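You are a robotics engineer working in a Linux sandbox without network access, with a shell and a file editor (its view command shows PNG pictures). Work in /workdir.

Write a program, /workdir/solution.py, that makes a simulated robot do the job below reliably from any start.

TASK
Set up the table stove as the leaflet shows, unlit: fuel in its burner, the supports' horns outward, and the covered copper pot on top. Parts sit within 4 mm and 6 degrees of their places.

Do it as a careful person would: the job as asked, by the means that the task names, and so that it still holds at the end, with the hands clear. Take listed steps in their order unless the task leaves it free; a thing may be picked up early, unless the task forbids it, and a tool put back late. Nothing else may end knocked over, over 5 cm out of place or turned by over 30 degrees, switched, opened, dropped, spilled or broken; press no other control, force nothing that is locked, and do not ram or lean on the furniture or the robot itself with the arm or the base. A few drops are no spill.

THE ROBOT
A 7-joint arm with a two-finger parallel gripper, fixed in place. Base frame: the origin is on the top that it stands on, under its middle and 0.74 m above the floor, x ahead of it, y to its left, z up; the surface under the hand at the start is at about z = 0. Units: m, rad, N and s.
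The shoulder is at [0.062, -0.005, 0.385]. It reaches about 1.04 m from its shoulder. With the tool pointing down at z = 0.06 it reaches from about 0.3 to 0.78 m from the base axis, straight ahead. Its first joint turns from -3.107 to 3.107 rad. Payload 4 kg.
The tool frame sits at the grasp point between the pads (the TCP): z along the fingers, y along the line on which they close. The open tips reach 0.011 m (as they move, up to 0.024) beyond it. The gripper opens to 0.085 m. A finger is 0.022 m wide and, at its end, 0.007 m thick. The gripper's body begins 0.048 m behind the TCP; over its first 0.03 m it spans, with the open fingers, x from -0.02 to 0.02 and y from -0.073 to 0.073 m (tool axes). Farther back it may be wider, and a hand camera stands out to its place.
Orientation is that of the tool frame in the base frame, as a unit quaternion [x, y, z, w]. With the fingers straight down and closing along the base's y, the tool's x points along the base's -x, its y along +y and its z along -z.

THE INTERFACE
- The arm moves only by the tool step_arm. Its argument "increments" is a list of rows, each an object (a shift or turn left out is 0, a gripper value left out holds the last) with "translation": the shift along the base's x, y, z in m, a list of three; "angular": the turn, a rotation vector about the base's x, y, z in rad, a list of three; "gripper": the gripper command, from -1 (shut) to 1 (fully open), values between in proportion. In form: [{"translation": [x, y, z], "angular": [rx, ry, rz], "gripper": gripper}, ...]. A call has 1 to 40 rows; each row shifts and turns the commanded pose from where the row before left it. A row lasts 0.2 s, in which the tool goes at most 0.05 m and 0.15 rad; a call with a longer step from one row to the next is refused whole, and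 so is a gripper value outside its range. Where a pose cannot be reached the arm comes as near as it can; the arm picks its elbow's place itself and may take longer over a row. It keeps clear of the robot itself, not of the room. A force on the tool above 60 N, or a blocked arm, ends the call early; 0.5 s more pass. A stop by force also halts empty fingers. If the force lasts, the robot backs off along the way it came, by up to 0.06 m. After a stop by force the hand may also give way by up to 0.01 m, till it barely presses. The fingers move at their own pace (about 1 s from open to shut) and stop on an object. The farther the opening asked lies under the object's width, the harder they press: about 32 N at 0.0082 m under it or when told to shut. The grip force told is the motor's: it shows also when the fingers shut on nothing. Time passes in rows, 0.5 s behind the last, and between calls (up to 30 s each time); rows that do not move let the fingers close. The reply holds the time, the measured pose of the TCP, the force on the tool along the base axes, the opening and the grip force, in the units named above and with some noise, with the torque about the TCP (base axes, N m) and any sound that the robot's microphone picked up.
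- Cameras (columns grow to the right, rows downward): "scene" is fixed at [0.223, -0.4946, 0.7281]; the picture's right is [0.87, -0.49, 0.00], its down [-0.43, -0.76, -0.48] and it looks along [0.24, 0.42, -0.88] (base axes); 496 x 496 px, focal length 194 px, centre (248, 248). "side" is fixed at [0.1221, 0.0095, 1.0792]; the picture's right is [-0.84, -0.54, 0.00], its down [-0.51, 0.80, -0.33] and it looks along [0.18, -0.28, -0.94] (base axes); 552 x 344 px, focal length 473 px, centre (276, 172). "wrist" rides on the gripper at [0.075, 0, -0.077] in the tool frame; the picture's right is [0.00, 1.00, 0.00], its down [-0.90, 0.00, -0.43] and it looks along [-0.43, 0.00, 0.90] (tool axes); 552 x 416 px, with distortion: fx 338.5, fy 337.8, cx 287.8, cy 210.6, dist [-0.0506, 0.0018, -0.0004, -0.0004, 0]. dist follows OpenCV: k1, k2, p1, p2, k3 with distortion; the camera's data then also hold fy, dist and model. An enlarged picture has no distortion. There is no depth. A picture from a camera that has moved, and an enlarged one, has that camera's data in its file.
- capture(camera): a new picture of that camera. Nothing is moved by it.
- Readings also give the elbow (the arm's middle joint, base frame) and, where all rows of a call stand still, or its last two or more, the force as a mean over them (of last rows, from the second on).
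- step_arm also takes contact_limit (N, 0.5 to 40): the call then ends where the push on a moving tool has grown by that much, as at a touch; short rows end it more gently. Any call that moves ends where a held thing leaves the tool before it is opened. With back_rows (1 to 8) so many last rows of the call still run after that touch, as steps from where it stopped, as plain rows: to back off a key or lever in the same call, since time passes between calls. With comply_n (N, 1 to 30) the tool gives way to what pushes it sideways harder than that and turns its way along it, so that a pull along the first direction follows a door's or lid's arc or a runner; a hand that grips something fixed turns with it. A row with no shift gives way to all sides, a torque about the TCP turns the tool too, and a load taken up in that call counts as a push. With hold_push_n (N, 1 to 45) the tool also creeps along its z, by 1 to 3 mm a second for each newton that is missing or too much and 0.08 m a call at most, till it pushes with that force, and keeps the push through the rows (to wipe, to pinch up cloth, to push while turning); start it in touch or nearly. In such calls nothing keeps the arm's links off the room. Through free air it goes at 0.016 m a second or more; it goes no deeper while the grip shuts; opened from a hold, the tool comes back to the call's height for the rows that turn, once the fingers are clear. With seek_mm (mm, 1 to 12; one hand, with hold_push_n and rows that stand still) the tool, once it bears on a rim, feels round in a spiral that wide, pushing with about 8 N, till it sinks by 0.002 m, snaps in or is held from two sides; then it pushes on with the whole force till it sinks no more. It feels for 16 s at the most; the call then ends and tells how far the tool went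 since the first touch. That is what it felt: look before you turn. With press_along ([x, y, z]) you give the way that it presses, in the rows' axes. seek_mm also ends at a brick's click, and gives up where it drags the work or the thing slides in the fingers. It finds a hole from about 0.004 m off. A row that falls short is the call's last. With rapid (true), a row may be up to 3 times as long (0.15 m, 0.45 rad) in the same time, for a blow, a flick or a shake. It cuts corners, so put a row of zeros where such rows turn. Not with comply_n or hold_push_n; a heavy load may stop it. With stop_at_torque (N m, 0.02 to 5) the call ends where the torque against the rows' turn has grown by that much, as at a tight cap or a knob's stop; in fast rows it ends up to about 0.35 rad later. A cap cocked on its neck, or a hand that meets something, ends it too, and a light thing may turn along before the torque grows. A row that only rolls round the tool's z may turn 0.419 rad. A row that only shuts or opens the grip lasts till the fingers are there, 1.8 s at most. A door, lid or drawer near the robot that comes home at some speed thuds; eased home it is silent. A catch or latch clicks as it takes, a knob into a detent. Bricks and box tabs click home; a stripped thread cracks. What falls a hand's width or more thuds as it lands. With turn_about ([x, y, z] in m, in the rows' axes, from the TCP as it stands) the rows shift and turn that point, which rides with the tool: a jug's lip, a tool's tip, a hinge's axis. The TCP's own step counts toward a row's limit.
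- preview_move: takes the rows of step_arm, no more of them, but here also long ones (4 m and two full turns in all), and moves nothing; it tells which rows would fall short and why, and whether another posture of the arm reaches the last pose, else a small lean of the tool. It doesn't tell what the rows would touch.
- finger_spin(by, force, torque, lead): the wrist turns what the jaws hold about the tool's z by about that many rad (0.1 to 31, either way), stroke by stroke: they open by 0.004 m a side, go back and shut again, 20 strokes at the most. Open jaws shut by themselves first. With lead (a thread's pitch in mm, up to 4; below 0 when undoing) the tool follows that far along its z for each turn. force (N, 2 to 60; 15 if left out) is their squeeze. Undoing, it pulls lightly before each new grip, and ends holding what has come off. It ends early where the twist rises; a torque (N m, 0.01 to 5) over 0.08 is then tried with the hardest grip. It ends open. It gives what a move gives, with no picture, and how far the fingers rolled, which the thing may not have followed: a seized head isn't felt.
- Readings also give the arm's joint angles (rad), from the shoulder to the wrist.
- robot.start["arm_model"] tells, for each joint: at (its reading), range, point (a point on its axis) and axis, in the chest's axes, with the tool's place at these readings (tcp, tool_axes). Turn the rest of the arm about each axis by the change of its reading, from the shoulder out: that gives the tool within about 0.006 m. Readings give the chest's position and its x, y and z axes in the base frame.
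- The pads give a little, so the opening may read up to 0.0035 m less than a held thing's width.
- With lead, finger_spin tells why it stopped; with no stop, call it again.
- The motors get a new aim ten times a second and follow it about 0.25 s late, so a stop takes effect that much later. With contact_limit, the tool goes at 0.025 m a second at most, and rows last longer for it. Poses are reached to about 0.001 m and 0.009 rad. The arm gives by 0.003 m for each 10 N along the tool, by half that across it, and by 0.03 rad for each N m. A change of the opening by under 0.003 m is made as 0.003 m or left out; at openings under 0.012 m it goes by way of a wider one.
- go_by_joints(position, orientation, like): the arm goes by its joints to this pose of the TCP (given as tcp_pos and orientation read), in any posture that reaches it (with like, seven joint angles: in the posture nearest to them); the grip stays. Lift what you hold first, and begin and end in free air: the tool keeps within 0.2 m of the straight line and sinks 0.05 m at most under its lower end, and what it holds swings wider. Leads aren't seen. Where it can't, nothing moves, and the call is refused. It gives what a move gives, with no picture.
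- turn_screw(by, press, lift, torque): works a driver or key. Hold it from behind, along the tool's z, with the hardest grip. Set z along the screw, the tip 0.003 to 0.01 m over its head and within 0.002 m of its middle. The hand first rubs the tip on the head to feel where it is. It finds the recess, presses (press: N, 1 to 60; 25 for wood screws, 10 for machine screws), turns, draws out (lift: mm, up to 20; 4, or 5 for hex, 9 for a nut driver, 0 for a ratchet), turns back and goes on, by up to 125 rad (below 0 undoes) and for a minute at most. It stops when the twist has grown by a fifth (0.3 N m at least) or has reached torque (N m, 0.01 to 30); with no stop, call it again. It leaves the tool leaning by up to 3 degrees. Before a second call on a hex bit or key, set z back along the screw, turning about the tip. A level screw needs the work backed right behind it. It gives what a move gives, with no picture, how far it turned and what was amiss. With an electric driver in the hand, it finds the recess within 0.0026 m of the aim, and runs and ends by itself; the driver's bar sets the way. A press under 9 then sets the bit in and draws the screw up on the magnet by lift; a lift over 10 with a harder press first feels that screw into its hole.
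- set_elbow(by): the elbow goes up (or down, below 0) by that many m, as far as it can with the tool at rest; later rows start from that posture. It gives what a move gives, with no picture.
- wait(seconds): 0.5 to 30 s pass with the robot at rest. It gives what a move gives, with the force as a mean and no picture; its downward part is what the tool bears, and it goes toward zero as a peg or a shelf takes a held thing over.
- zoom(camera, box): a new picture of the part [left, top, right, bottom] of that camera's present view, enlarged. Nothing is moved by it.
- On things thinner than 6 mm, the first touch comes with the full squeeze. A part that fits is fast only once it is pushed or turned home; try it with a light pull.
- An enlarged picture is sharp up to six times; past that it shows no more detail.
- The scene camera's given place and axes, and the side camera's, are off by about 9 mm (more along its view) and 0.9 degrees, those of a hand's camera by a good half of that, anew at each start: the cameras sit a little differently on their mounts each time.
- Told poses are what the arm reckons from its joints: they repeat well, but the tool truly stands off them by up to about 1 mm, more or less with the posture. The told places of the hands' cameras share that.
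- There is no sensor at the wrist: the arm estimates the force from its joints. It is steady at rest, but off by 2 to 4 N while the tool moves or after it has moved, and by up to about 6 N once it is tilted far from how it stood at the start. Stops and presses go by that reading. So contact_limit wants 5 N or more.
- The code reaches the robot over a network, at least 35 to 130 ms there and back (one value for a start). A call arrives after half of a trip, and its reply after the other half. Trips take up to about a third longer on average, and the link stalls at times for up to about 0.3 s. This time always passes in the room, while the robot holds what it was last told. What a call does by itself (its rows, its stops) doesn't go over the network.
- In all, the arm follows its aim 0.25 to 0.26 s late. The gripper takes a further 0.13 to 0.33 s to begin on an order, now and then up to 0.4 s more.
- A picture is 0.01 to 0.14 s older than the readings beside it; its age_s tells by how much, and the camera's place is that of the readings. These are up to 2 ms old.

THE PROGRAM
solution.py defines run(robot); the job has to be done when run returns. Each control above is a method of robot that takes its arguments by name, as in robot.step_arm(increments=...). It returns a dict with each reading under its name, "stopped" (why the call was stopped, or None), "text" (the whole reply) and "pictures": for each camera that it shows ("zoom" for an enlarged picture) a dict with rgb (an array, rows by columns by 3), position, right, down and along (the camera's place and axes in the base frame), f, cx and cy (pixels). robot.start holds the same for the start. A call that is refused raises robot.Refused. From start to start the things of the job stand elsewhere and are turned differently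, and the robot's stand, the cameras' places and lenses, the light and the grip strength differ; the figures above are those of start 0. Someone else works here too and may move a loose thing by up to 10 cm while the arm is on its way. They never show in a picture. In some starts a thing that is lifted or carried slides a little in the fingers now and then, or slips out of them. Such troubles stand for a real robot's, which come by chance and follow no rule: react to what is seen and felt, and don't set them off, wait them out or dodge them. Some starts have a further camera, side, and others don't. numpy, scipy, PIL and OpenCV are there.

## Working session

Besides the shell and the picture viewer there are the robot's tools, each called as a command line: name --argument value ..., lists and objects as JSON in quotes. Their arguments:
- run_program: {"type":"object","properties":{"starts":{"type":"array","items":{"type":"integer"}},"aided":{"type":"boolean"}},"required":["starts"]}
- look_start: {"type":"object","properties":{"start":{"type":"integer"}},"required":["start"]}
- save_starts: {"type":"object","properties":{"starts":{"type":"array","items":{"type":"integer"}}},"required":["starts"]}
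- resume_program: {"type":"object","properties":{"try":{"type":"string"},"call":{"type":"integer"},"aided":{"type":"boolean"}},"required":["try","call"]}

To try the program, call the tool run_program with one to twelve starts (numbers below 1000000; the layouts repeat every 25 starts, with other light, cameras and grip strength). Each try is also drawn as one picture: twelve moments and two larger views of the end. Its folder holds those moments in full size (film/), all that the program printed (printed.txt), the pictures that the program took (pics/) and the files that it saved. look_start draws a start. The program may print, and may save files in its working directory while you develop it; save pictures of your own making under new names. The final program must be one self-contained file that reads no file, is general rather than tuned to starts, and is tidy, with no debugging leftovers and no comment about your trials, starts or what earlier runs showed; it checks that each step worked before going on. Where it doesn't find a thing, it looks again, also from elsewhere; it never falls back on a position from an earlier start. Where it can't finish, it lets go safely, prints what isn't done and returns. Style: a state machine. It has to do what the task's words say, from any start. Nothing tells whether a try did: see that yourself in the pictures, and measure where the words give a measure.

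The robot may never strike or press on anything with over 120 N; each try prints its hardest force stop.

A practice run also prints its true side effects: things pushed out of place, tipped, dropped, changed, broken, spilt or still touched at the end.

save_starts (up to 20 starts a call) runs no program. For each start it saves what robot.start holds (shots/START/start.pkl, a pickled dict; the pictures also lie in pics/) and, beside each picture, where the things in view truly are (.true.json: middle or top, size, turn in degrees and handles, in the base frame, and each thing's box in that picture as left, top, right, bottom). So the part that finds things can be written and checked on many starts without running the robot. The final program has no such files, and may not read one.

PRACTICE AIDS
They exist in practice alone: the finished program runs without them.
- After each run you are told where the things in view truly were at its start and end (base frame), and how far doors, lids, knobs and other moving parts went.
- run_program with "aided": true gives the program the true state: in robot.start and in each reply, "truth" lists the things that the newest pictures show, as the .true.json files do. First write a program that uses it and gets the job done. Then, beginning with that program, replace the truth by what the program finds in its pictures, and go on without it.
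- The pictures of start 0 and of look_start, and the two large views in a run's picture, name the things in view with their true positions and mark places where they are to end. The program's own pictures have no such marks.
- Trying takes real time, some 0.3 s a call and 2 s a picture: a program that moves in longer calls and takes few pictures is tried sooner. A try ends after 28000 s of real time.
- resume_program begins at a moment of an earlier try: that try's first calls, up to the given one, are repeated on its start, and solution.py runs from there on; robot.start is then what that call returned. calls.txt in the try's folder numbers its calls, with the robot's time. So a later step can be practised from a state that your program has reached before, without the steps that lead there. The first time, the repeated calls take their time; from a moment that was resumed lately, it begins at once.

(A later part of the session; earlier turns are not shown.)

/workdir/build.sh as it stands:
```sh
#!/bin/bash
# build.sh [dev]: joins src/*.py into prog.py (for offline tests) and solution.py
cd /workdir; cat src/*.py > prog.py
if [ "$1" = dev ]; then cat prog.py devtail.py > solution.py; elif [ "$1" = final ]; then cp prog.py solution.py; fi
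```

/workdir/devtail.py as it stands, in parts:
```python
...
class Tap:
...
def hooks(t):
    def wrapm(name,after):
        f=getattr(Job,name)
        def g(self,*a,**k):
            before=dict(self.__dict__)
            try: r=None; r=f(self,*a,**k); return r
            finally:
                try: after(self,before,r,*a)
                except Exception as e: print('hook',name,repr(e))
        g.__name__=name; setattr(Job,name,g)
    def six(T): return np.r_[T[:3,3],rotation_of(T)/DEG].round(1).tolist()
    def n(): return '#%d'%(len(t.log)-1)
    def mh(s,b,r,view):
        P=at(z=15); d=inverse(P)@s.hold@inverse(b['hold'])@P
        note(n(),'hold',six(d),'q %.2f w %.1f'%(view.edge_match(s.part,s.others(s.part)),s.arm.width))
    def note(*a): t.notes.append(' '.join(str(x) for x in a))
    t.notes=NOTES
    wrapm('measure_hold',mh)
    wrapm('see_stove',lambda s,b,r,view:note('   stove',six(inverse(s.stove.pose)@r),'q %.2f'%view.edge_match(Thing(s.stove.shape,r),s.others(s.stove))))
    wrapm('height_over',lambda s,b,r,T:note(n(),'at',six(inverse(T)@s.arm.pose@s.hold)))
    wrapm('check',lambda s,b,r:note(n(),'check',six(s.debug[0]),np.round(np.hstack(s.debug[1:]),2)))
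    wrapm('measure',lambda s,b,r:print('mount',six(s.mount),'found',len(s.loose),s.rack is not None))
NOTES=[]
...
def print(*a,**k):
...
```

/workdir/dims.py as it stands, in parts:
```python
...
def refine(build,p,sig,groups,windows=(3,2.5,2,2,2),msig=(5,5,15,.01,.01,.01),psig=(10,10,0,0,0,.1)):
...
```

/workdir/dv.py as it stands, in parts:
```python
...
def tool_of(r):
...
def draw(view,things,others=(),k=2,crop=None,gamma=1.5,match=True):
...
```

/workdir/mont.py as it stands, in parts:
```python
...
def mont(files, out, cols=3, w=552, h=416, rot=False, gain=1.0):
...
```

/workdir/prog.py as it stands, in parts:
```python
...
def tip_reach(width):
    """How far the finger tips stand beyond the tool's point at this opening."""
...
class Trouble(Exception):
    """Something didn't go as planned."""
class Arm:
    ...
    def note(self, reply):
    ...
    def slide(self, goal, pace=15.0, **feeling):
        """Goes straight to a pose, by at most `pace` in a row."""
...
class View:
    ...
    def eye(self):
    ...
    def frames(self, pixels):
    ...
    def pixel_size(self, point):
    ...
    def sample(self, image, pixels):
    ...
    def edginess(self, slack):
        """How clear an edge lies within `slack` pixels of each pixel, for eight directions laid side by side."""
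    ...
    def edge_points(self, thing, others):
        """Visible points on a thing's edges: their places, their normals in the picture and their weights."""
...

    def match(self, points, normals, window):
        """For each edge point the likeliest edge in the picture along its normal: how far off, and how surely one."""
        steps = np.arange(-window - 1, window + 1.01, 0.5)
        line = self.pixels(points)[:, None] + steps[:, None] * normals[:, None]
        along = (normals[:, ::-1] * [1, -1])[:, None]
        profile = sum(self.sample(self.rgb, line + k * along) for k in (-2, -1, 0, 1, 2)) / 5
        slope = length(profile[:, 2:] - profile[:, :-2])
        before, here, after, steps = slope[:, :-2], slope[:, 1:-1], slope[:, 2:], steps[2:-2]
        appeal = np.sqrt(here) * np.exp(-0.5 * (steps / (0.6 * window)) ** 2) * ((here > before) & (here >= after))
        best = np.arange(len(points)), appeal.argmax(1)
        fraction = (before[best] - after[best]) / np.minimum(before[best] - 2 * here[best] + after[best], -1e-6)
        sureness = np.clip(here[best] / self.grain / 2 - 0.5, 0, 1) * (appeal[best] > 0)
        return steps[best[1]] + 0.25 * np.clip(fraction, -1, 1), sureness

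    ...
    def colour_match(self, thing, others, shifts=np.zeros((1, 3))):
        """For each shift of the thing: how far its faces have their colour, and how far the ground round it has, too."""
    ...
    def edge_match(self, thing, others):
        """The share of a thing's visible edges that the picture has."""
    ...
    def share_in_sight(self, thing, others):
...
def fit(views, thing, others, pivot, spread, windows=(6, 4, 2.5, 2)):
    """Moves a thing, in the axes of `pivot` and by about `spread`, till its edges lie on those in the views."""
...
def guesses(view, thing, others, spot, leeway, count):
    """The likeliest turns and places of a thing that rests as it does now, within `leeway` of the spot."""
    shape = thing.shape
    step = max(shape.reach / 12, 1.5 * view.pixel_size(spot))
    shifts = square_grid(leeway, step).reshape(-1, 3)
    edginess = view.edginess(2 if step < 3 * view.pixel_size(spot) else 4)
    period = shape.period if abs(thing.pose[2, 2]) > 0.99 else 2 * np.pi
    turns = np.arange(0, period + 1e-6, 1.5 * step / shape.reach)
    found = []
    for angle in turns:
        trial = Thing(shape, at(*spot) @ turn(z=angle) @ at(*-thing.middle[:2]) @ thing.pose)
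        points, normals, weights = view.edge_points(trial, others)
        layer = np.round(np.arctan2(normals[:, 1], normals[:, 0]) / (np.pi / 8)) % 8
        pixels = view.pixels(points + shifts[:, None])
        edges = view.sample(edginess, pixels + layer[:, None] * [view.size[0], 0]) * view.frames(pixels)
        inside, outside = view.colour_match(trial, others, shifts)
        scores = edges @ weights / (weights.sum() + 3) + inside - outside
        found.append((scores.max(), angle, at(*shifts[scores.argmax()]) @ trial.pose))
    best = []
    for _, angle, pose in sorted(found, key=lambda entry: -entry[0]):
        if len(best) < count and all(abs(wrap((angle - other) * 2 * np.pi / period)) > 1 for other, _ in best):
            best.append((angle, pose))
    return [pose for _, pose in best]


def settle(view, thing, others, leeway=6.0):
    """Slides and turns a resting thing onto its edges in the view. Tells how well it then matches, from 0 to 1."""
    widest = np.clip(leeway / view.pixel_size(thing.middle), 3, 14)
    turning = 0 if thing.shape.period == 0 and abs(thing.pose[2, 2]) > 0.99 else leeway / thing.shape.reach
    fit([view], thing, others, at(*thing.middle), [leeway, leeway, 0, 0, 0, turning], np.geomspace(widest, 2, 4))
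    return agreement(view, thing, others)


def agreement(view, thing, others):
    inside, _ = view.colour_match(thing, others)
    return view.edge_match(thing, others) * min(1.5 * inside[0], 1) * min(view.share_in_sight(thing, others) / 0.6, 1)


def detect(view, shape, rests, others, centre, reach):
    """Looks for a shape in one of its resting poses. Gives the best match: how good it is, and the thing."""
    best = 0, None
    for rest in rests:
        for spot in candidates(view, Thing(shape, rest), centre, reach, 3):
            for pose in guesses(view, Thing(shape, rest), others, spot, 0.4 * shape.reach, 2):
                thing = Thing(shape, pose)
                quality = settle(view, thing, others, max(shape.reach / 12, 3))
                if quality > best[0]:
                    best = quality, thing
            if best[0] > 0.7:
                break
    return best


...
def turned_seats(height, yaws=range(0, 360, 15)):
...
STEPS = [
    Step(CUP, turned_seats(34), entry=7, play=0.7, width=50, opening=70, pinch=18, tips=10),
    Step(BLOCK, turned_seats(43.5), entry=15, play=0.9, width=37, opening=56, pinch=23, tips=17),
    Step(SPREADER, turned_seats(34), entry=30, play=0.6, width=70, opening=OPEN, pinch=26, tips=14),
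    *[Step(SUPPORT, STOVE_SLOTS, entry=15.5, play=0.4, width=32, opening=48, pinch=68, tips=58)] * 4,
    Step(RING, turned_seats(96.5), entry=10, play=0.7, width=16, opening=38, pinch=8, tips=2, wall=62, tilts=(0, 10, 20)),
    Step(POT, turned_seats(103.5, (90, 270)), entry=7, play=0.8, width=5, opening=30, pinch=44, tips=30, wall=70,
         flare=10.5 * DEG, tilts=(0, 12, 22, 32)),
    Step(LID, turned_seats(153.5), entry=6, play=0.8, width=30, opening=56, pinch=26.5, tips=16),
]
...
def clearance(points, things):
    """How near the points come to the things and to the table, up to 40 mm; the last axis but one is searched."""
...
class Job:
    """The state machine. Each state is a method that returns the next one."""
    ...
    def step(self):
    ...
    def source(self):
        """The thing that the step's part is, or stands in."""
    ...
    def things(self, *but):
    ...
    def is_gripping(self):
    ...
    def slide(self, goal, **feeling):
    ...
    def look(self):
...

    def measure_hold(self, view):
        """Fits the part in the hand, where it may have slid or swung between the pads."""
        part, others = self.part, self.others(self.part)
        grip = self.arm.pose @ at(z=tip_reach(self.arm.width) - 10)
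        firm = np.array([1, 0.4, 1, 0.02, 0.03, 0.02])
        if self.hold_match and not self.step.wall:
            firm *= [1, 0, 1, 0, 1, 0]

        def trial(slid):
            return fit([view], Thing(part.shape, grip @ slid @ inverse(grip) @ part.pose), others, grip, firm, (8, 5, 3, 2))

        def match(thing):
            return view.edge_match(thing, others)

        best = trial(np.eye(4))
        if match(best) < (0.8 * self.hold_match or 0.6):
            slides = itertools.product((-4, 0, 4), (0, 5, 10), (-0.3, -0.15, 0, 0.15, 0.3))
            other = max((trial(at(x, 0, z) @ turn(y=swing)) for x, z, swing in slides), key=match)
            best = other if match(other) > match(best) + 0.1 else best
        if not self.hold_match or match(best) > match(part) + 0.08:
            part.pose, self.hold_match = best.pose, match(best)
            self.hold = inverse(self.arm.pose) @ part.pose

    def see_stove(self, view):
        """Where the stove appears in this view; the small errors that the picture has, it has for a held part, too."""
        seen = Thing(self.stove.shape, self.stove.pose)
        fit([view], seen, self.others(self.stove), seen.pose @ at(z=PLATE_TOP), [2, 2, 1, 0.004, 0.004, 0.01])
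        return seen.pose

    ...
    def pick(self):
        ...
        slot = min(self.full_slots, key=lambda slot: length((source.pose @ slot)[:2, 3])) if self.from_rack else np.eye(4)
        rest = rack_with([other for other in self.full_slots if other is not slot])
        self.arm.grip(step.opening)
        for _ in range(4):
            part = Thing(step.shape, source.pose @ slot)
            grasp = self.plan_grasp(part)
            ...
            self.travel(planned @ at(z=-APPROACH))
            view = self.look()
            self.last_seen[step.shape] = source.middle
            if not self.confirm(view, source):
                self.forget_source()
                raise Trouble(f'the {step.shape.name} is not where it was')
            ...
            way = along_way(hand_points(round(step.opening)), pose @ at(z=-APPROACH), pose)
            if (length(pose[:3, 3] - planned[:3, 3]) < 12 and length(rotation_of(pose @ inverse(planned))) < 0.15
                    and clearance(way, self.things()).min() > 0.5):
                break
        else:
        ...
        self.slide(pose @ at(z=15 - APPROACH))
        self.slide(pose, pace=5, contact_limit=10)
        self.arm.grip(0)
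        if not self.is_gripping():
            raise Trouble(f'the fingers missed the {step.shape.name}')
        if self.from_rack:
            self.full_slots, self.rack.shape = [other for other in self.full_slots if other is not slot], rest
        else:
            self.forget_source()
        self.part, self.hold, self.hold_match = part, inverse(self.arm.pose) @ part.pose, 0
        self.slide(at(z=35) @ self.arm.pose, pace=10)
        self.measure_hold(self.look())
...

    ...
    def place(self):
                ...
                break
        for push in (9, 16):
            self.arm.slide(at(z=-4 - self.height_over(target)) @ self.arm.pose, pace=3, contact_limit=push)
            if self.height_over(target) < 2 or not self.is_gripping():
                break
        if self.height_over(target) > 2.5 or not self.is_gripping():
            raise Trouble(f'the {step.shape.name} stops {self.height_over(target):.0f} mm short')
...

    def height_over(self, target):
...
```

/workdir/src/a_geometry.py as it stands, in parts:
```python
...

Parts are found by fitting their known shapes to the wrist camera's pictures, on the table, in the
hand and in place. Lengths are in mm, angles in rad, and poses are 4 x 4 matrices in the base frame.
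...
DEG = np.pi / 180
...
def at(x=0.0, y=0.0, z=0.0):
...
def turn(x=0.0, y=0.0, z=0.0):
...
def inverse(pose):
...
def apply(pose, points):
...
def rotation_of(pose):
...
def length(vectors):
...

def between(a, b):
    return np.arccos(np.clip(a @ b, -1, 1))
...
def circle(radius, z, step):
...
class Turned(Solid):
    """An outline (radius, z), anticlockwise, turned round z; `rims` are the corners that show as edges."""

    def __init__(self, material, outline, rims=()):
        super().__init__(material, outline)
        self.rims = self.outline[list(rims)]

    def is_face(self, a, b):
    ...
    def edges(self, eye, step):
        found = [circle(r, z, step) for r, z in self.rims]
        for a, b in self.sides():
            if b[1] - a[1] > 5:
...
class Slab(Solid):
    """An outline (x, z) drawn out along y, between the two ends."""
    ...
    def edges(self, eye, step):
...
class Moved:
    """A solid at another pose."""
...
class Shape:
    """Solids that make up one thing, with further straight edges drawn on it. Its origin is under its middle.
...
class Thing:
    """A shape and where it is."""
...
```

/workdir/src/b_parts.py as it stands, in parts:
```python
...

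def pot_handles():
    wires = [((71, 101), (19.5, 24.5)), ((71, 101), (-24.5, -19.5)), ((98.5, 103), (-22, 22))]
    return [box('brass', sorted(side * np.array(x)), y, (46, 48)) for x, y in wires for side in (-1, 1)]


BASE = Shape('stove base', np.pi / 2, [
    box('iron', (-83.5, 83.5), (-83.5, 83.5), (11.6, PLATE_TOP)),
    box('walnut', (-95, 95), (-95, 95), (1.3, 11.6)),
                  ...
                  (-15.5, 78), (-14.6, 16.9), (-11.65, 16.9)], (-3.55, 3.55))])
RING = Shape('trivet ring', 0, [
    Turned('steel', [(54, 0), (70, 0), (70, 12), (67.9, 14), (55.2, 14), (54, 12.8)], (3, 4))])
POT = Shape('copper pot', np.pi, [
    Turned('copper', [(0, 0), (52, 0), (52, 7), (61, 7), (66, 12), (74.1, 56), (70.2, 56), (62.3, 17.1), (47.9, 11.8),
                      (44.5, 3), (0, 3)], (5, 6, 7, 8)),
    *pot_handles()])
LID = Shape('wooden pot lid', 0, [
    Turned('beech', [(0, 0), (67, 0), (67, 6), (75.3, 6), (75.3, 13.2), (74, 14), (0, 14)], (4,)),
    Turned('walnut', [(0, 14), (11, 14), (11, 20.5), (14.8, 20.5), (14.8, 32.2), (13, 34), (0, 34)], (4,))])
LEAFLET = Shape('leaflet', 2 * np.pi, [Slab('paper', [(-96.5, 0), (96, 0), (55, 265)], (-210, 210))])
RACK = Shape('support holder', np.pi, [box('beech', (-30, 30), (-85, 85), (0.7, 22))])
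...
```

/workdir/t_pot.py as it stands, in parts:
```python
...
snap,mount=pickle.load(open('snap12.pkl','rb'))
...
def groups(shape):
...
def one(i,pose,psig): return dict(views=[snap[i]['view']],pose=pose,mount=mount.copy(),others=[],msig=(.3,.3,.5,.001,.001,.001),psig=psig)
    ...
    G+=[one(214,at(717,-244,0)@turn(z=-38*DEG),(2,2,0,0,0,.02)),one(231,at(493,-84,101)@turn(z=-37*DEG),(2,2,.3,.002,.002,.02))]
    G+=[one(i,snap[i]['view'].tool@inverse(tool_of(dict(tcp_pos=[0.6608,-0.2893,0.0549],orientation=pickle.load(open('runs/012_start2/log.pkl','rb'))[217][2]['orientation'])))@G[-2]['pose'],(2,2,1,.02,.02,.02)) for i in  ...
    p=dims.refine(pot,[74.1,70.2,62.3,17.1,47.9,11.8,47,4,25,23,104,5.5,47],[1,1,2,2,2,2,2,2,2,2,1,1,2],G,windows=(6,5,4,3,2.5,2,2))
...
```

View /workdir/v/a.png

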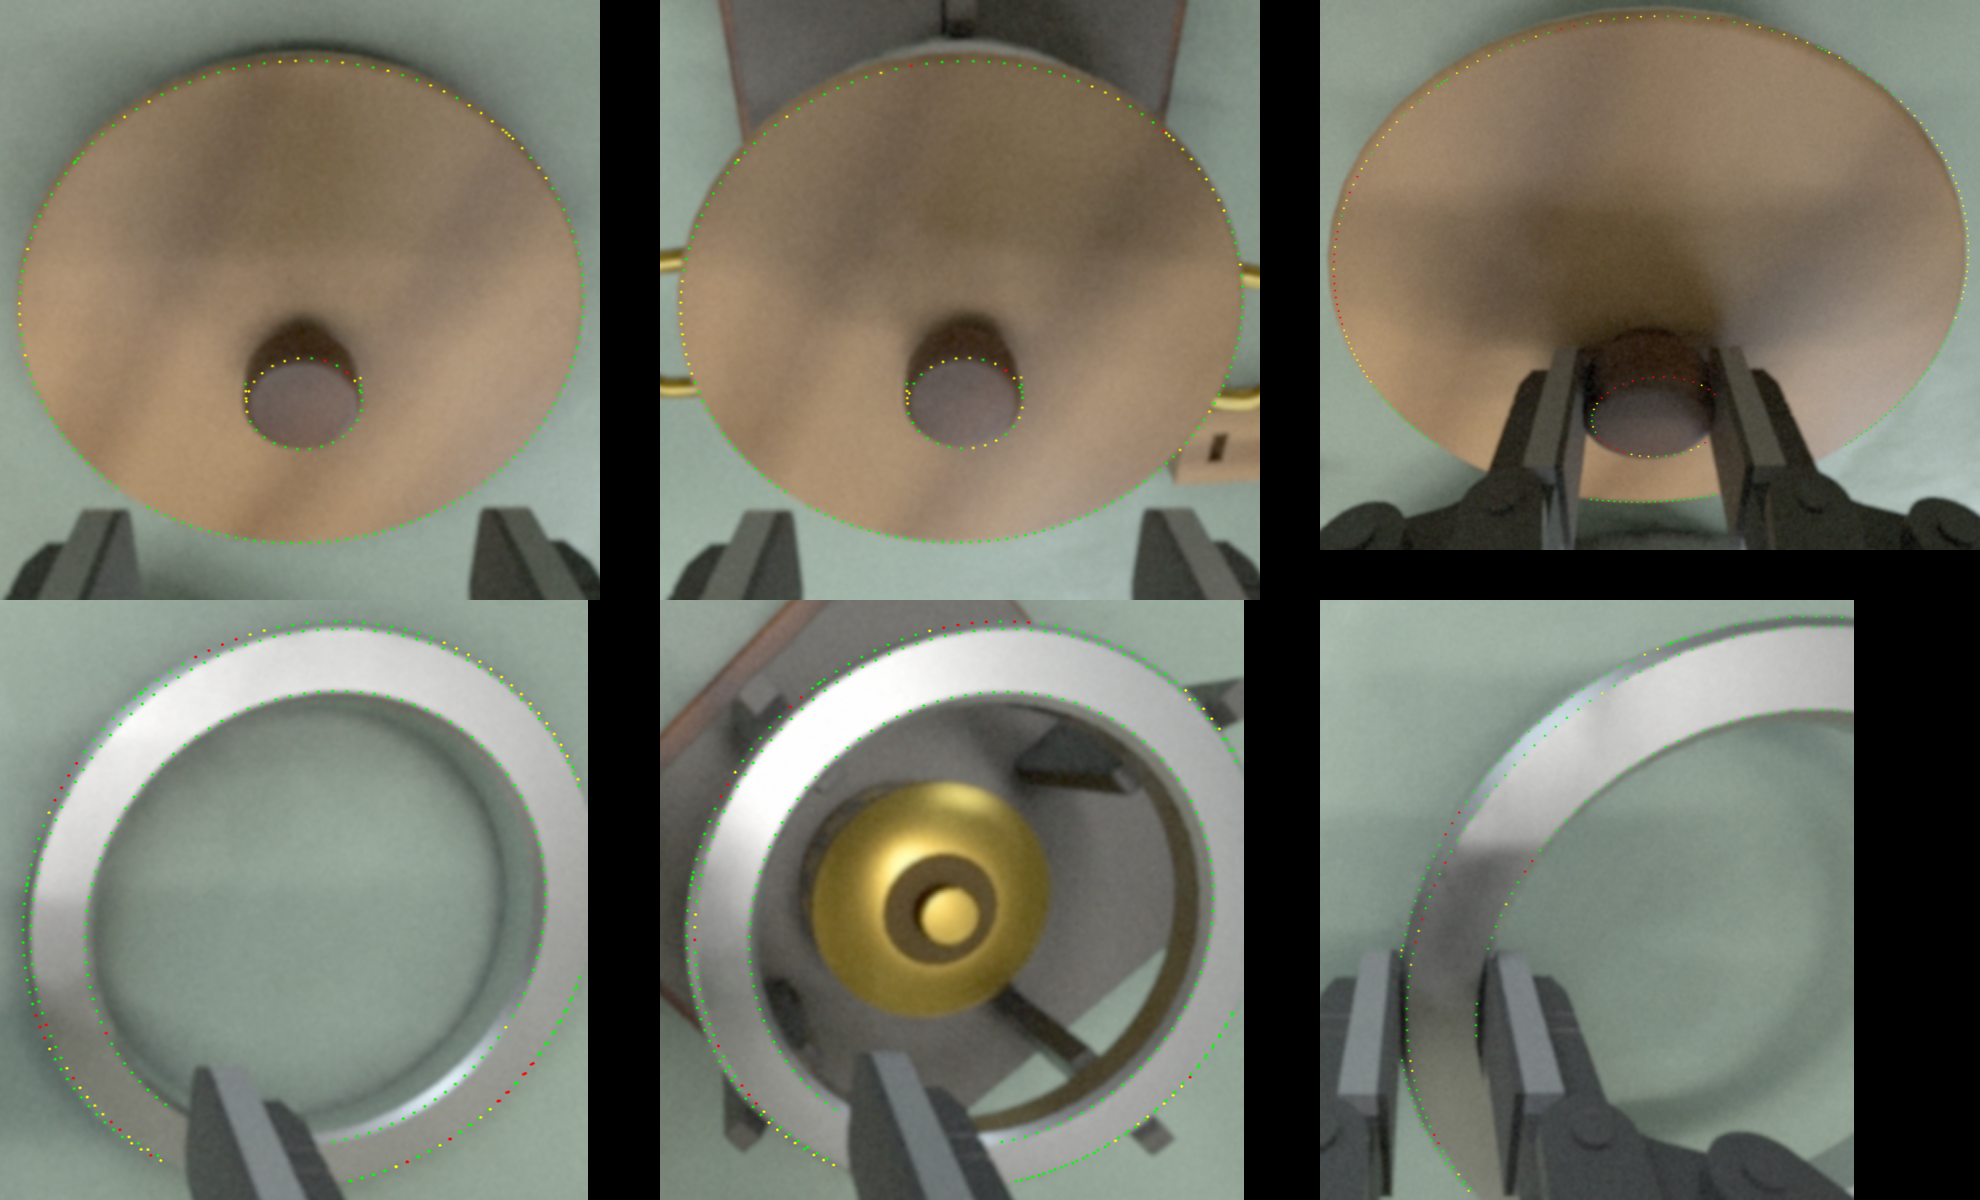

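```bash
cd /workdir && cat > t.py <<'E'
from t_pot import *
L=pickle.load(open('runs/012_start2/log.pkl','rb'))
def g(i): return np.log(L[i][2]['pictures']['wrist']['rgb'].astype(np.float32).mean(2)+10)
def shift(a,b,box):
    x0,y0,x1,y1=box; W=np.eye(2,3,dtype=np.float32)
    try: c,W=cv2.findTransformECC(g(a)[y0:y1,x0:x1],g(b)[y0:y1,x0:x1],W,cv2.MOTION_TRANSLATION,(3,100,1e-5),None,3)
    except: return None
    return W[:,2].round(1),round(c,2)
for a,bs in ((81,(85,87)),(61,(64,66)),(101,(105,107)),(124,(129,131)),(146,(151,153)),(171,(177,179)),(241,(246,248))):
    for b in bs: print(a,b,shift(a,b,(0,380,110,416)),shift(a,b,(470,380,552,416)),shift(a,b,(130,260,260,400)),shift(a,b,(330,260,460,400)), L[b][2]['pictures']['wrist'].get('age_s'))
def lid(p):
    R,z1,r1,z4,r,z2,r2,z3=p
    return Shape('l',0,[Turned('beech',[(0,0),(67,0),(67,7),(R,7),(R,z1),(r1,z4),(0,z4)],(4,5)),Turned('walnut',[(0,14.5),(r2,z3),(r,z2),(13,34),(0,34)],(1,2,))])
G=groups(LID); hold=inverse(tool_of(L[239][2]))@at(221,237,0)
G+=[one(236,at(221,237,0),(2,2,0,0,0,0)),one(255,at(493,-83,150),(2,2,.3,.002,.002,0))]+[one(i,snap[i]['view'].tool@hold,(1,1,.5,.01,.01,0)) for i in (241,246)]
p=dims.refine(lid,[76,11.5,73.8,15,14.8,32.2,13,16],[.3,1,1,1,1,1,2,2],G,windows=(4,3,2.5,2,2)); S=lid(p)
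print([round(g['views'][0].edge_match(Thing(S,g['pose']),[]),2) for g in G])
I=[draw(g['views'][-1],[Thing(S,g['pose'])],k=3,crop=20,gamma=1.6) for g in G[-5:-1]]
mont(I,'v/a.png',2,900,760)
E
python t.py
```

```text
81 85 (array([-0.2,  0.4], dtype=float32), 0.95) (array([-0.2, -0.1], dtype=float32), 0.89) (array([ 1.3, -4. ], dtype=float32), 0.84) (array([-0. ,  0.2], dtype=float32), 0.91) 0.033
81 87 (array([-0.1,  0.3], dtype=float32), 0.98) (array([-0.1, -0. ], dtype=float32), 0.94) (array([ 1.5, -4.4], dtype=float32), 0.77) (array([0.1, 0.4], dtype=float32), 0.87) 0.023
61 64 (array([0.1, 0.4], dtype=float32), 0.93) (array([-0.3, -0.2], dtype=float32), 0.93) (array([-0.8,  1.6], dtype=float32), 0.81) (array([1.6, 3.1], dtype=float32), 0.91) 0.047
61 66 (array([0.1, 0.5], dtype=float32), 0.92) (array([-0.2, -0.1], dtype=float32), 0.95) (array([-2.2,  3.6], dtype=float32), 0.78) (array([ 7.4, 16.4], dtype=float32), 0.74) 0.047
101 105 (array([1.1, 0.6], dtype=float32), 0.74) (array([-0.4, -0.7], dtype=float32), 0.94) (array([0.4, 0.1], dtype=float32), 0.84) (array([ 0.2, -0.2], dtype=float32), 0.88) 0.024
101 107 (array([1.6, 0.2], dtype=float32), 0.76) (array([-0.2, -0.5], dtype=float32), 0.95) (array([0.3, 0.1], dtype=float32), 0.84) (array([ 0.3, -0.4], dtype=float32), 0.85) 0.021
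124 129 (array([0.4, 0.7], dtype=float32), 0.88) (array([ 0.1, -0.6], dtype=float32), 0.95) (array([0.7, 0.1], dtype=float32), 0.85) (array([ 0.1, -0.9], dtype=float32), 0.91) 0.036
124 131 (array([1. , 0.6], dtype=float32), 0.85) (array([ 0.1, -0.6], dtype=float32), 0.91) (array([0.7, 0. ], dtype=float32), 0.85) (array([ 0.6, -0.2], dtype=float32), 0.9) 0.042
146 151 (array([-32.5,  19.7], dtype=float32), 0.84) (array([-0.3, -1. ], dtype=float32), 0.92) (array([-0.3,  2.7], dtype=float32), 0.81) (array([ 1.4, -0.5], dtype=float32), 0.5) 0.043
146 153 None (array([-0.3, -1. ], dtype=float32), 0.89) (array([0. , 1.7], dtype=float32), 0.86) (array([1.6, 1.3], dtype=float32), 0.54) 0.021
171 177 (array([ 1.7, -0.2], dtype=float32), 0.73) (array([-0.6, -1. ], dtype=float32), 0.89) (array([-0.1,  0.4], dtype=float32), 0.91) (array([ 1.1, -0.2], dtype=float32), 0.67) 0.021
171 179 (array([ 1.6, -0.3], dtype=float32), 0.78) (array([ 0.1, -0.6], dtype=float32), 0.96) (array([-0. ,  0.1], dtype=float32), 0.93) (array([ 1.2, -0.1], dtype=float32), 0.62) 0.014
241 246 (array([ 1.6, -1.2], dtype=float32), 0.62) (array([6.5, 6.7], dtype=float32), 0.29) (array([ 0.5, -1.5], dtype=float32), 0.81) (array([-0.4, -1.7], dtype=float32), 0.92) 0.029
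241 248 (array([ 1.9, -2.2], dtype=float32), 0.79) (array([-0.3, -1. ], dtype=float32), 0.93) (array([ 0.3, -0.6], dtype=float32), 0.9) (array([ 0.1, -0.6], dtype=float32), 0.94) 0.029
1 3
[76.24 11.56 74.64 14.19 14.64 32.04 13.81 16.92] 
+- [0.08 0.27 0.08 0.25 0.08 0.28 0.15 0.39] med 0.653
[np.float64(0.79), np.float64(0.59), np.float64(0.57), np.float64(0.43), np.float64(0.24)]
```

```bash
cd /workdir && python - <<'E'
p='src/a_geometry.py'; s=open(p).read()
s=s.replace('''    """An outline (radius, z), anticlockwise, turned round z; `rims` are the corners that show as edges."""

    def __init__(self, material, outline, rims=()):
        super().__init__(material, outline)
        self.rims = self.outline[list(rims)]
''','''    """An outline (radius, z), anticlockwise, turned round z.

    Of its corners, the `rims` show as edges from any side, the `soft` ones only against what lies behind them.
    """

    def __init__(self, material, outline, rims=(), soft=()):
        super().__init__(material, outline)
        self.rims, self.soft = rims, soft
''')
s=s.replace('''        found = [circle(r, z, step) for r, z in self.rims]
''','''        found = [circle(*self.outline[k], step) for k in self.rims]
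        for k in self.soft:
            rim, (radius, z) = circle(*self.outline[k], step), self.outline[k]
            sight = np.stack([z - eye[2] + 0 * rim[:, 0], rim[:, :2] @ eye[:2] / radius - radius], 1)
            found.append(rim[(sight @ np.diff(self.outline[k - 1:k + 2], axis=0).T).prod(1) < 0])
''')
open(p,'w').write(s)
E
./build.sh; cat > t.py <<'E'
from t_pot import *
L=pickle.load(open('runs/012_start2/log.pkl','rb'))
def lid(p):
    R,z1,r1,z4,r,z2,r2,z3,z0=p
    return Shape('l',0,[Turned('beech',[(0,0),(67,0),(67,z0),(R,z0),(R,z1),(r1,z4),(0,z4)],(),(3,4,5)),Turned('walnut',[(0,14.5),(r2,14.5),(r,z3),(r,z2),(13,34),(0,34)],(3,),(1,2))])
G=groups(LID); hold=inverse(tool_of(L[239][2]))@at(221,237,0)
G+=[one(236,at(221,237,0),(2,2,0,0,0,0)),one(255,at(493,-83,150),(2,2,.3,.002,.002,0))]+[one(i,snap[i]['view'].tool@hold,(1,1,.5,.01,.01,0)) for i in (241,246)]
p=dims.refine(lid,[76,11.5,74,14.3,14.8,32.2,11,21,7],[.3,1,1,1,1,1,2,2,1],G,windows=(4,3,2.5,2,2)); S=lid(p)
print([round(g['views'][0].edge_match(Thing(S,g['pose']),[]),2) for g in G])
I=[draw(g['views'][-1],[Thing(S,g['pose'])],k=3,crop=20,gamma=1.6) for g in G[-5:-1]]
mont(I,'v/a.png',2,900,760)
E
python t.py
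```

```text
1 3
[75.41 13.42 75.39 13.43 14.52 32.81 10.18 20.3   5.11] 
+- [0.09 0.26 0.58 0.53 0.07 0.26 0.27 0.37 0.57] med 0.532
[np.float64(0.84), np.float64(0.82), np.float64(0.72), np.float64(0.47), np.float64(0.38)]
```

View /workdir/v/a.png

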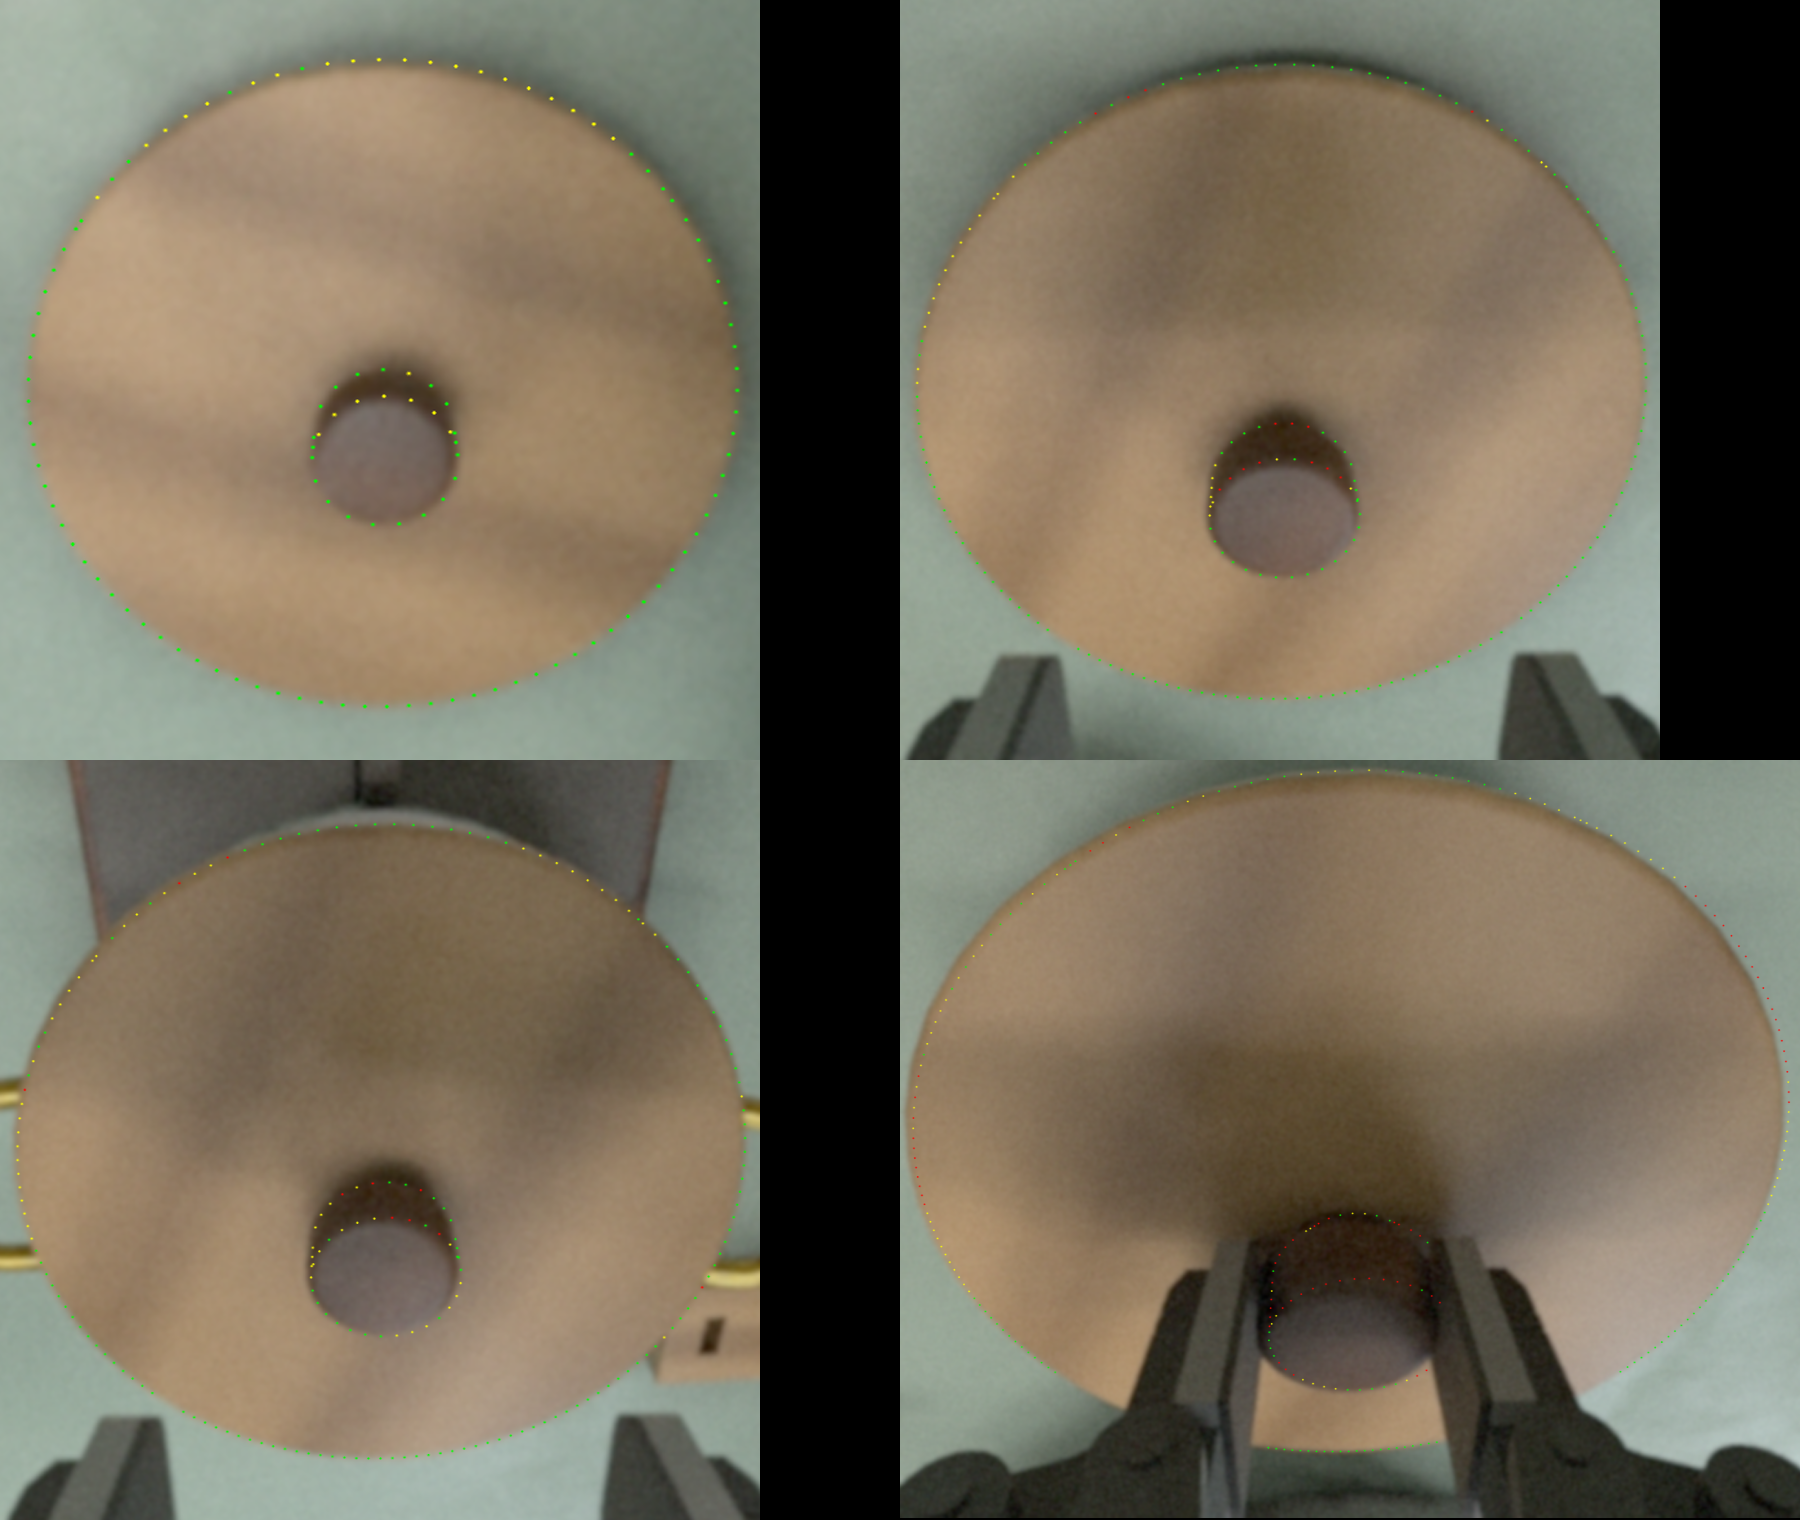

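```bash
cd /workdir && cat > t.py <<'E'
from t_pot import *
L=pickle.load(open('runs/012_start2/log.pkl','rb'))
def lid(p):
    R,z1,r1,z4,r,z2,r2,z3,z0,r3=p
    return Shape('l',0,[Turned('beech',[(0,0),(67,0),(67,z0),(R,z0),(R,z1),(r1,z4),(0,z4)],(),(3,4,5)),Turned('walnut',[(0,14.5),(r2,14.5),(r,z3),(r,z2),(r3,34),(0,34)],(4,),(2,3))])
G=groups(LID); hold=snap[248]['hold']
G+=[one(236,at(221,237,0),(2,2,0,0,0,0)),one(255,at(493,-83,150),(2,2,.3,.002,.002,0))]+[one(i,snap[i]['view'].tool@hold,(1,1,.5,.01,.01,0)) for i in (241,246)]
p=dims.refine(lid,[75.8,11.5,74.5,14.3,14.8,31.5,11,21,7,13.5],[.2,.5,.5,.5,.3,1,.1,2,1,1],G,windows=(4,3,2.5,2,2,2)); S=lid(p)
print([round(g['views'][0].edge_match(Thing(S,g['pose']),[]),2) for g in G])
E
python t.py
```

```text
1 3
[75.16 13.55 75.14 13.68 14.73 31.84 10.92 21.92  6.06 13.52] 
+- [0.08 0.22 0.09 0.11 0.1  0.37 0.1  0.36 0.48 0.07] med 0.285
[np.float64(0.89), np.float64(0.87), np.float64(0.74), np.float64(0.86), np.float64(0.86)]
```

```bash
cd /workdir && python - <<'E'
p='src/b_parts.py'; s=open(p).read()
a=s.index("def pot_handles"); b=s.index("BASE = Shape")
s=s[:a]+'''def pot_handles():
    half = [(99.2, -17.3), (71, -20), (71, -25), (100.2, -22.3), (104.2, -18.3)]
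    wire = Slab('brass', half + [(x, -y) for x, y in reversed(half)], (-0.5, 0.5))
    return [Moved(wire, at(z=45.3) @ turn(z=side) @ turn(x=np.pi / 2)) for side in (0, np.pi)]


'''+s[b:]
a=s.index("RING = Shape"); b=s.index("LEAFLET = Shape")
s=s[:a]+'''RING = Shape('trivet ring', 0, [
    Turned('steel', [(54, 0), (69.9, 0), (69.9, 11.6), (67.95, 14), (55.2, 14), (54, 12.8)], (2, 3, 4))])
POT = Shape('copper pot', np.pi, [
    Turned('copper', [(0, 0), (52, 0), (52, 9), (61, 9), (66.5, 14), (74.4, 56), (70.7, 56), (62.8, 17), (48.2, 11.6),
                      (46.3, 3.8), (0, 3.8)], (5, 6, 7, 8, 9)),
    *pot_handles()])
LID = Shape('wooden pot lid', 0, [
    Turned('beech', [(0, 0), (67, 0), (67, 6.3), (75.2, 6.3), (75.2, 13.6), (0, 13.6)], soft=(3, 4)),
    Turned('walnut', [(0, 13.6), (11, 13.6), (14.7, 21.9), (14.7, 31.8), (13.5, 34), (0, 34)], (4,), soft=(2, 3))])
'''+s[b:]
open(p,'w').write(s)

p='src/e_plan.py'; s=open(p).read()
s=s.replace("turned_seats(96.5)","turned_seats(96.3)").replace("turned_seats(103.5, (90, 270)), entry=7","turned_seats(101, (90, 270)), entry=9.5").replace("turned_seats(153.5), entry=6","turned_seats(150), entry=7")
open(p,'w').write(s)

p='src/d_vision.py'; s=open(p).read()
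s=s.replace('''    def match(self, points, normals, window):''','''    def edge_scores(self, points, normals, weights, slack):
        """For each of several placings of a thing's edge points, how much of an edge lies near them."""
        layer = np.round(np.arctan2(normals[:, 1], normals[:, 0]) / (np.pi / 8)) % 8
        pixels = self.pixels(points)
        edges = self.sample(self.edginess(slack), pixels + layer[:, None] * [self.size[0], 0]) * self.frames(pixels)
        return edges @ weights / (weights.sum() + 3)

    def match(self, points, normals, window):''')
s=s.replace('''    edginess = view.edginess(2 if step < 3 * view.pixel_size(spot) else 4)
''','''    slack = 2 if step < 3 * view.pixel_size(spot) else 4
''')
a=s.index("        layer = np.round(np.arctan2(normals[:, 1], normals[:, 0]) / (np.pi / 8)) % 8\n        pixels = view.pixels(points + shifts"); b=s.index("        found.append((scores.max(), angle")
s=s[:a]+'''        inside, outside = view.colour_match(trial, others, shifts)
        scores = view.edge_scores(points + shifts[:, None], normals, weights, slack) + inside - outside
'''+s[b:]
s=s.replace('''def settle(view''','''def slipped_poses(view, thing, others, grip, sags, count):
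    """The likeliest poses of a thing that may have slid and swung between the pads, whose axes `grip` gives."""
    points, normals, weights = view.edge_points(thing, others)
    points, normals, weights = (values[::len(points) // 70 + 1] for values in (points, normals, weights))
    shifts = np.array(list(itertools.product(np.arange(-9, 10, 1.5), (-1, 0, 1), np.arange(-3, 17, 1.5))))
    found = []
    for swing, sag in itertools.product(np.arange(-27, 28, 1.5) * DEG, sags):
        turned = turn(sag, swing) @ inverse(grip)
        scores = view.edge_scores(apply(grip, apply(turned, points) + shifts[:, None]), normals, weights, 4)
        found.append((scores.max(), grip @ at(*shifts[scores.argmax()]) @ turned @ thing.pose))
    return [pose for _, pose in sorted(found, key=lambda entry: -entry[0])[:count]]


def settle(view''')
s=s.replace('''min(1.5 * inside[0], 1) * min(view.share_in_sight(thing, others) / 0.6, 1)''','''min(1.5 * inside[0], 1)''')
s=s.replace('''                quality = settle(view, thing, others, max(shape.reach / 12, 3))
''','''                quality = settle(view, thing, others, max(shape.reach / 12, 3))
                quality *= min(view.share_in_sight(thing, others) / 0.6, 1)
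''')
open(p,'w').write(s)

p='src/f_job.py'; s=open(p).read()
a=s.index("    def measure_hold"); b=s.index("    def see_stove")
s=s[:a]+'''    def measure_hold(self, view):
        """Fits the part in the hand, where it may have slid or swung between the pads."""
        part, others = self.part, self.others(self.part)
        grip = self.arm.pose @ at(z=tip_reach(self.arm.width) - 10)
        spread = np.array([1, 0.8, 1, 0.02, 0.03, 0.02])
        if self.hold_match and not self.step.wall:
            spread *= [1, 0.3, 1, 0, 1, 0]

        def refined(pose):
            thing = fit([view], Thing(part.shape, pose), others, grip, spread, (6, 4, 2.5, 2))
            return view.edge_match(thing, others), thing.pose

        match, pose = refined(part.pose)
        if match < (0.9 * self.hold_match or 0.8):
            sags = np.arange(-3, 4, 1.5) * DEG if self.step.wall else [0]
            slid = max(map(refined, slipped_poses(view, part, others, grip, sags, 8)), key=lambda entry: entry[0])
            if slid[0] > match + 0.08:
                match, pose = slid
        if not self.hold_match or match > view.edge_match(part, others) + 0.08:
            part.pose, self.hold, self.hold_match = pose, inverse(self.arm.pose) @ pose, match

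'''+s[b:]
s=s.replace('''        self.slide(pose, pace=5, contact_limit=10)
        self.arm.grip(0)
''','''        self.slide(pose, pace=5, contact_limit=10)
        view, beside = self.look(), [Thing(rest, source.pose)] if self.from_rack else []
        fit([view], part, beside, at(*part.middle), [1, 1, 0, 0, 0, 0.005])
        self.debug = view.edge_match(part, beside), inverse(pose) @ part.pose @ grasp
        if view.edge_match(part, beside) < 0.3:
            raise Trouble(f'the {step.shape.name} is not between the fingers')
        self.arm.grip(0)
''')
s=s.replace('''        self.part, self.hold, self.hold_match = part, inverse(self.arm.pose) @ part.pose, 0
''','''        x, _, z = (inverse(self.arm.pose) @ part.pose @ grasp)[:3, 3]
        self.part, self.hold, self.hold_match = part, at(x, 0, z) @ inverse(grasp), 0
''')
s=s.replace('''            view = self.look()
            self.measure_hold(view)
            target = self.see_stove(view) @ seat
''','''            view, hold = self.look(), self.hold
            self.measure_hold(view)
            if not alike(hold, self.hold, 4, 4 * DEG):
                return self.place
            target = self.see_stove(view) @ seat
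''')
s=s.replace('''            if (length(pose[:3, 3] - planned[:3, 3]) < 12 and length(rotation_of(pose @ inverse(planned))) < 0.15
                    and clearance(way, self.things()).min() > 0.5):''','''            if alike(pose, planned, 12, 9 * DEG) and clearance(way, self.things()).min() > 0.5:''')
s=s.replace('''        for push in (9, 16):
            self.arm.slide(at(z=-4 - self.height_over(target)) @ self.arm.pose, pace=3, contact_limit=push)
            if self.height_over(target) < 2 or not self.is_gripping():
                break
''','''        for push in (9, 14):
            aim = min(self.height_over(target), 0) - 4
            self.arm.slide(at(z=aim - self.height_over(target)) @ self.arm.pose, pace=3, contact_limit=push)
            if aim + 1.5 < self.height_over(target) < 2 or not self.is_gripping():
                break
''')
open(p,'w').write(s)

p='src/a_geometry.py'; s=open(p).read()
s=s.replace('''def between(a, b):''','''def alike(a, b, distance, angle):
    return length(a[:3, 3] - b[:3, 3]) < distance and length(rotation_of(a @ inverse(b))) < angle


def between(a, b):''')
open(p,'w').write(s)
p='devtail.py'; s=open(p).read()
s=s.replace("    wrapm('measure',","    wrapm('pick',lambda s,b,r:note(n(),'picked',s.step.shape.name,round(s.debug[0],2),six(s.debug[1])) if r else 0)\n    wrapm('measure',")
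open(p,'w').write(s)
E
./build.sh dev; cat > t.py <<'E'
from dv import *
import prog
snap,mount=pickle.load(open('snap12.pkl','rb'))
def six(T): return np.r_[T[:3,3],rotation_of(T)/DEG].round(1).tolist()
rng=np.random.default_rng(0)
class A: pass
for i,k,j in ((29,0,34),(64,1,66),(85,2,87),(101,3,101),(129,3,124),(151,3,146),(197,7,203),(203,7,203),(219,8,225),(241,9,248),(246,9,248)):
    v=snap[i]['view']; J=Job.__new__(Job); J.arm=A(); J.arm.pose=v.tool; J.arm.width=v.width; J.steps=STEPS[k:]; J.fixtures=[]; J.stove=J.rack=None; J.loose={}
    J.hold=snap[j]['hold'] if snap[j]['hold'] is not None and j!=i else snap[i+4 if i+4 in snap else i+5]['hold']; J.part=Thing(STEPS[k].shape,v.tool@J.hold); J.hold_match=0
    J.measure_hold(v); J.hold_match=0; J.measure_hold(v); H=J.hold; q=J.hold_match; out=[]; t=time.time()
    for n in range(6):
        g=at(z=14); d=g@at(rng.uniform(-5,5),0,-rng.uniform(0,10))@turn(y=rng.uniform(-.25,.25))@inverse(g)
        J.hold=d@H; J.part.pose=v.tool@J.hold; J.hold_match=q; J.measure_hold(v)
        e=inverse(H)@J.hold; out.append((round(length(e[:3,3]),1),round(J.hold_match,2)))
    print(i,STEPS[k].shape.name,round(q,2),np.array(out).tolist(),'%.1fs'%((time.time()-t)/6))
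E
python t.py
```

```text
29 fuel cup 0.48 [[8.6, 0.75], [4.6, 0.47], [9.4, 0.46], [8.2, 0.7], [5.6, 0.45], [8.5, 0.42]] 0.3s
64 fuel block 0.88 [[0.5, 0.89], [0.1, 0.89], [14.4, 0.6], [13.3, 0.48], [0.4, 0.88], [0.5, 0.88]] 0.2s
85 flame spreader 0.77 [[0.0, 0.77], [0.0, 0.77], [0.0, 0.77], [0.1, 0.77], [0.0, 0.77], [0.1, 0.77]] 0.4s
101 pot support 0.83 [[1.0, 0.81], [1.4, 0.84], [1.4, 0.84], [0.8, 0.82], [0.9, 0.81], [1.5, 0.84]] 0.4s
129 pot support 0.85 [[0.3, 0.85], [0.6, 0.85], [0.4, 0.85], [0.4, 0.85], [0.0, 0.85], [0.2, 0.85]] 0.4s
151 pot support 0.62 [[0.3, 0.62], [1.3, 0.61], [1.4, 0.61], [0.9, 0.61], [1.0, 0.63], [0.1, 0.63]] 0.4s
197 trivet ring 0.85 [[0.8, 0.86], [0.6, 0.84], [0.4, 0.86], [0.4, 0.85], [0.2, 0.86], [0.8, 0.86]] 0.7sTraceback (most recent call last):
  File "/workdir/t.py", line 9, in <module>
    J.hold=snap[j]['hold'] if snap[j]['hold'] is not None and j!=i else snap[i+4 if i+4 in snap else i+5]['hold']; J.part=Thing(STEPS[k].shape,v.tool@J.hold); J.hold_match=0
                                                                        ~~~~^^^^^^^^^^^^^^^^^^^^^^^^^^^^^
KeyError: 208
```

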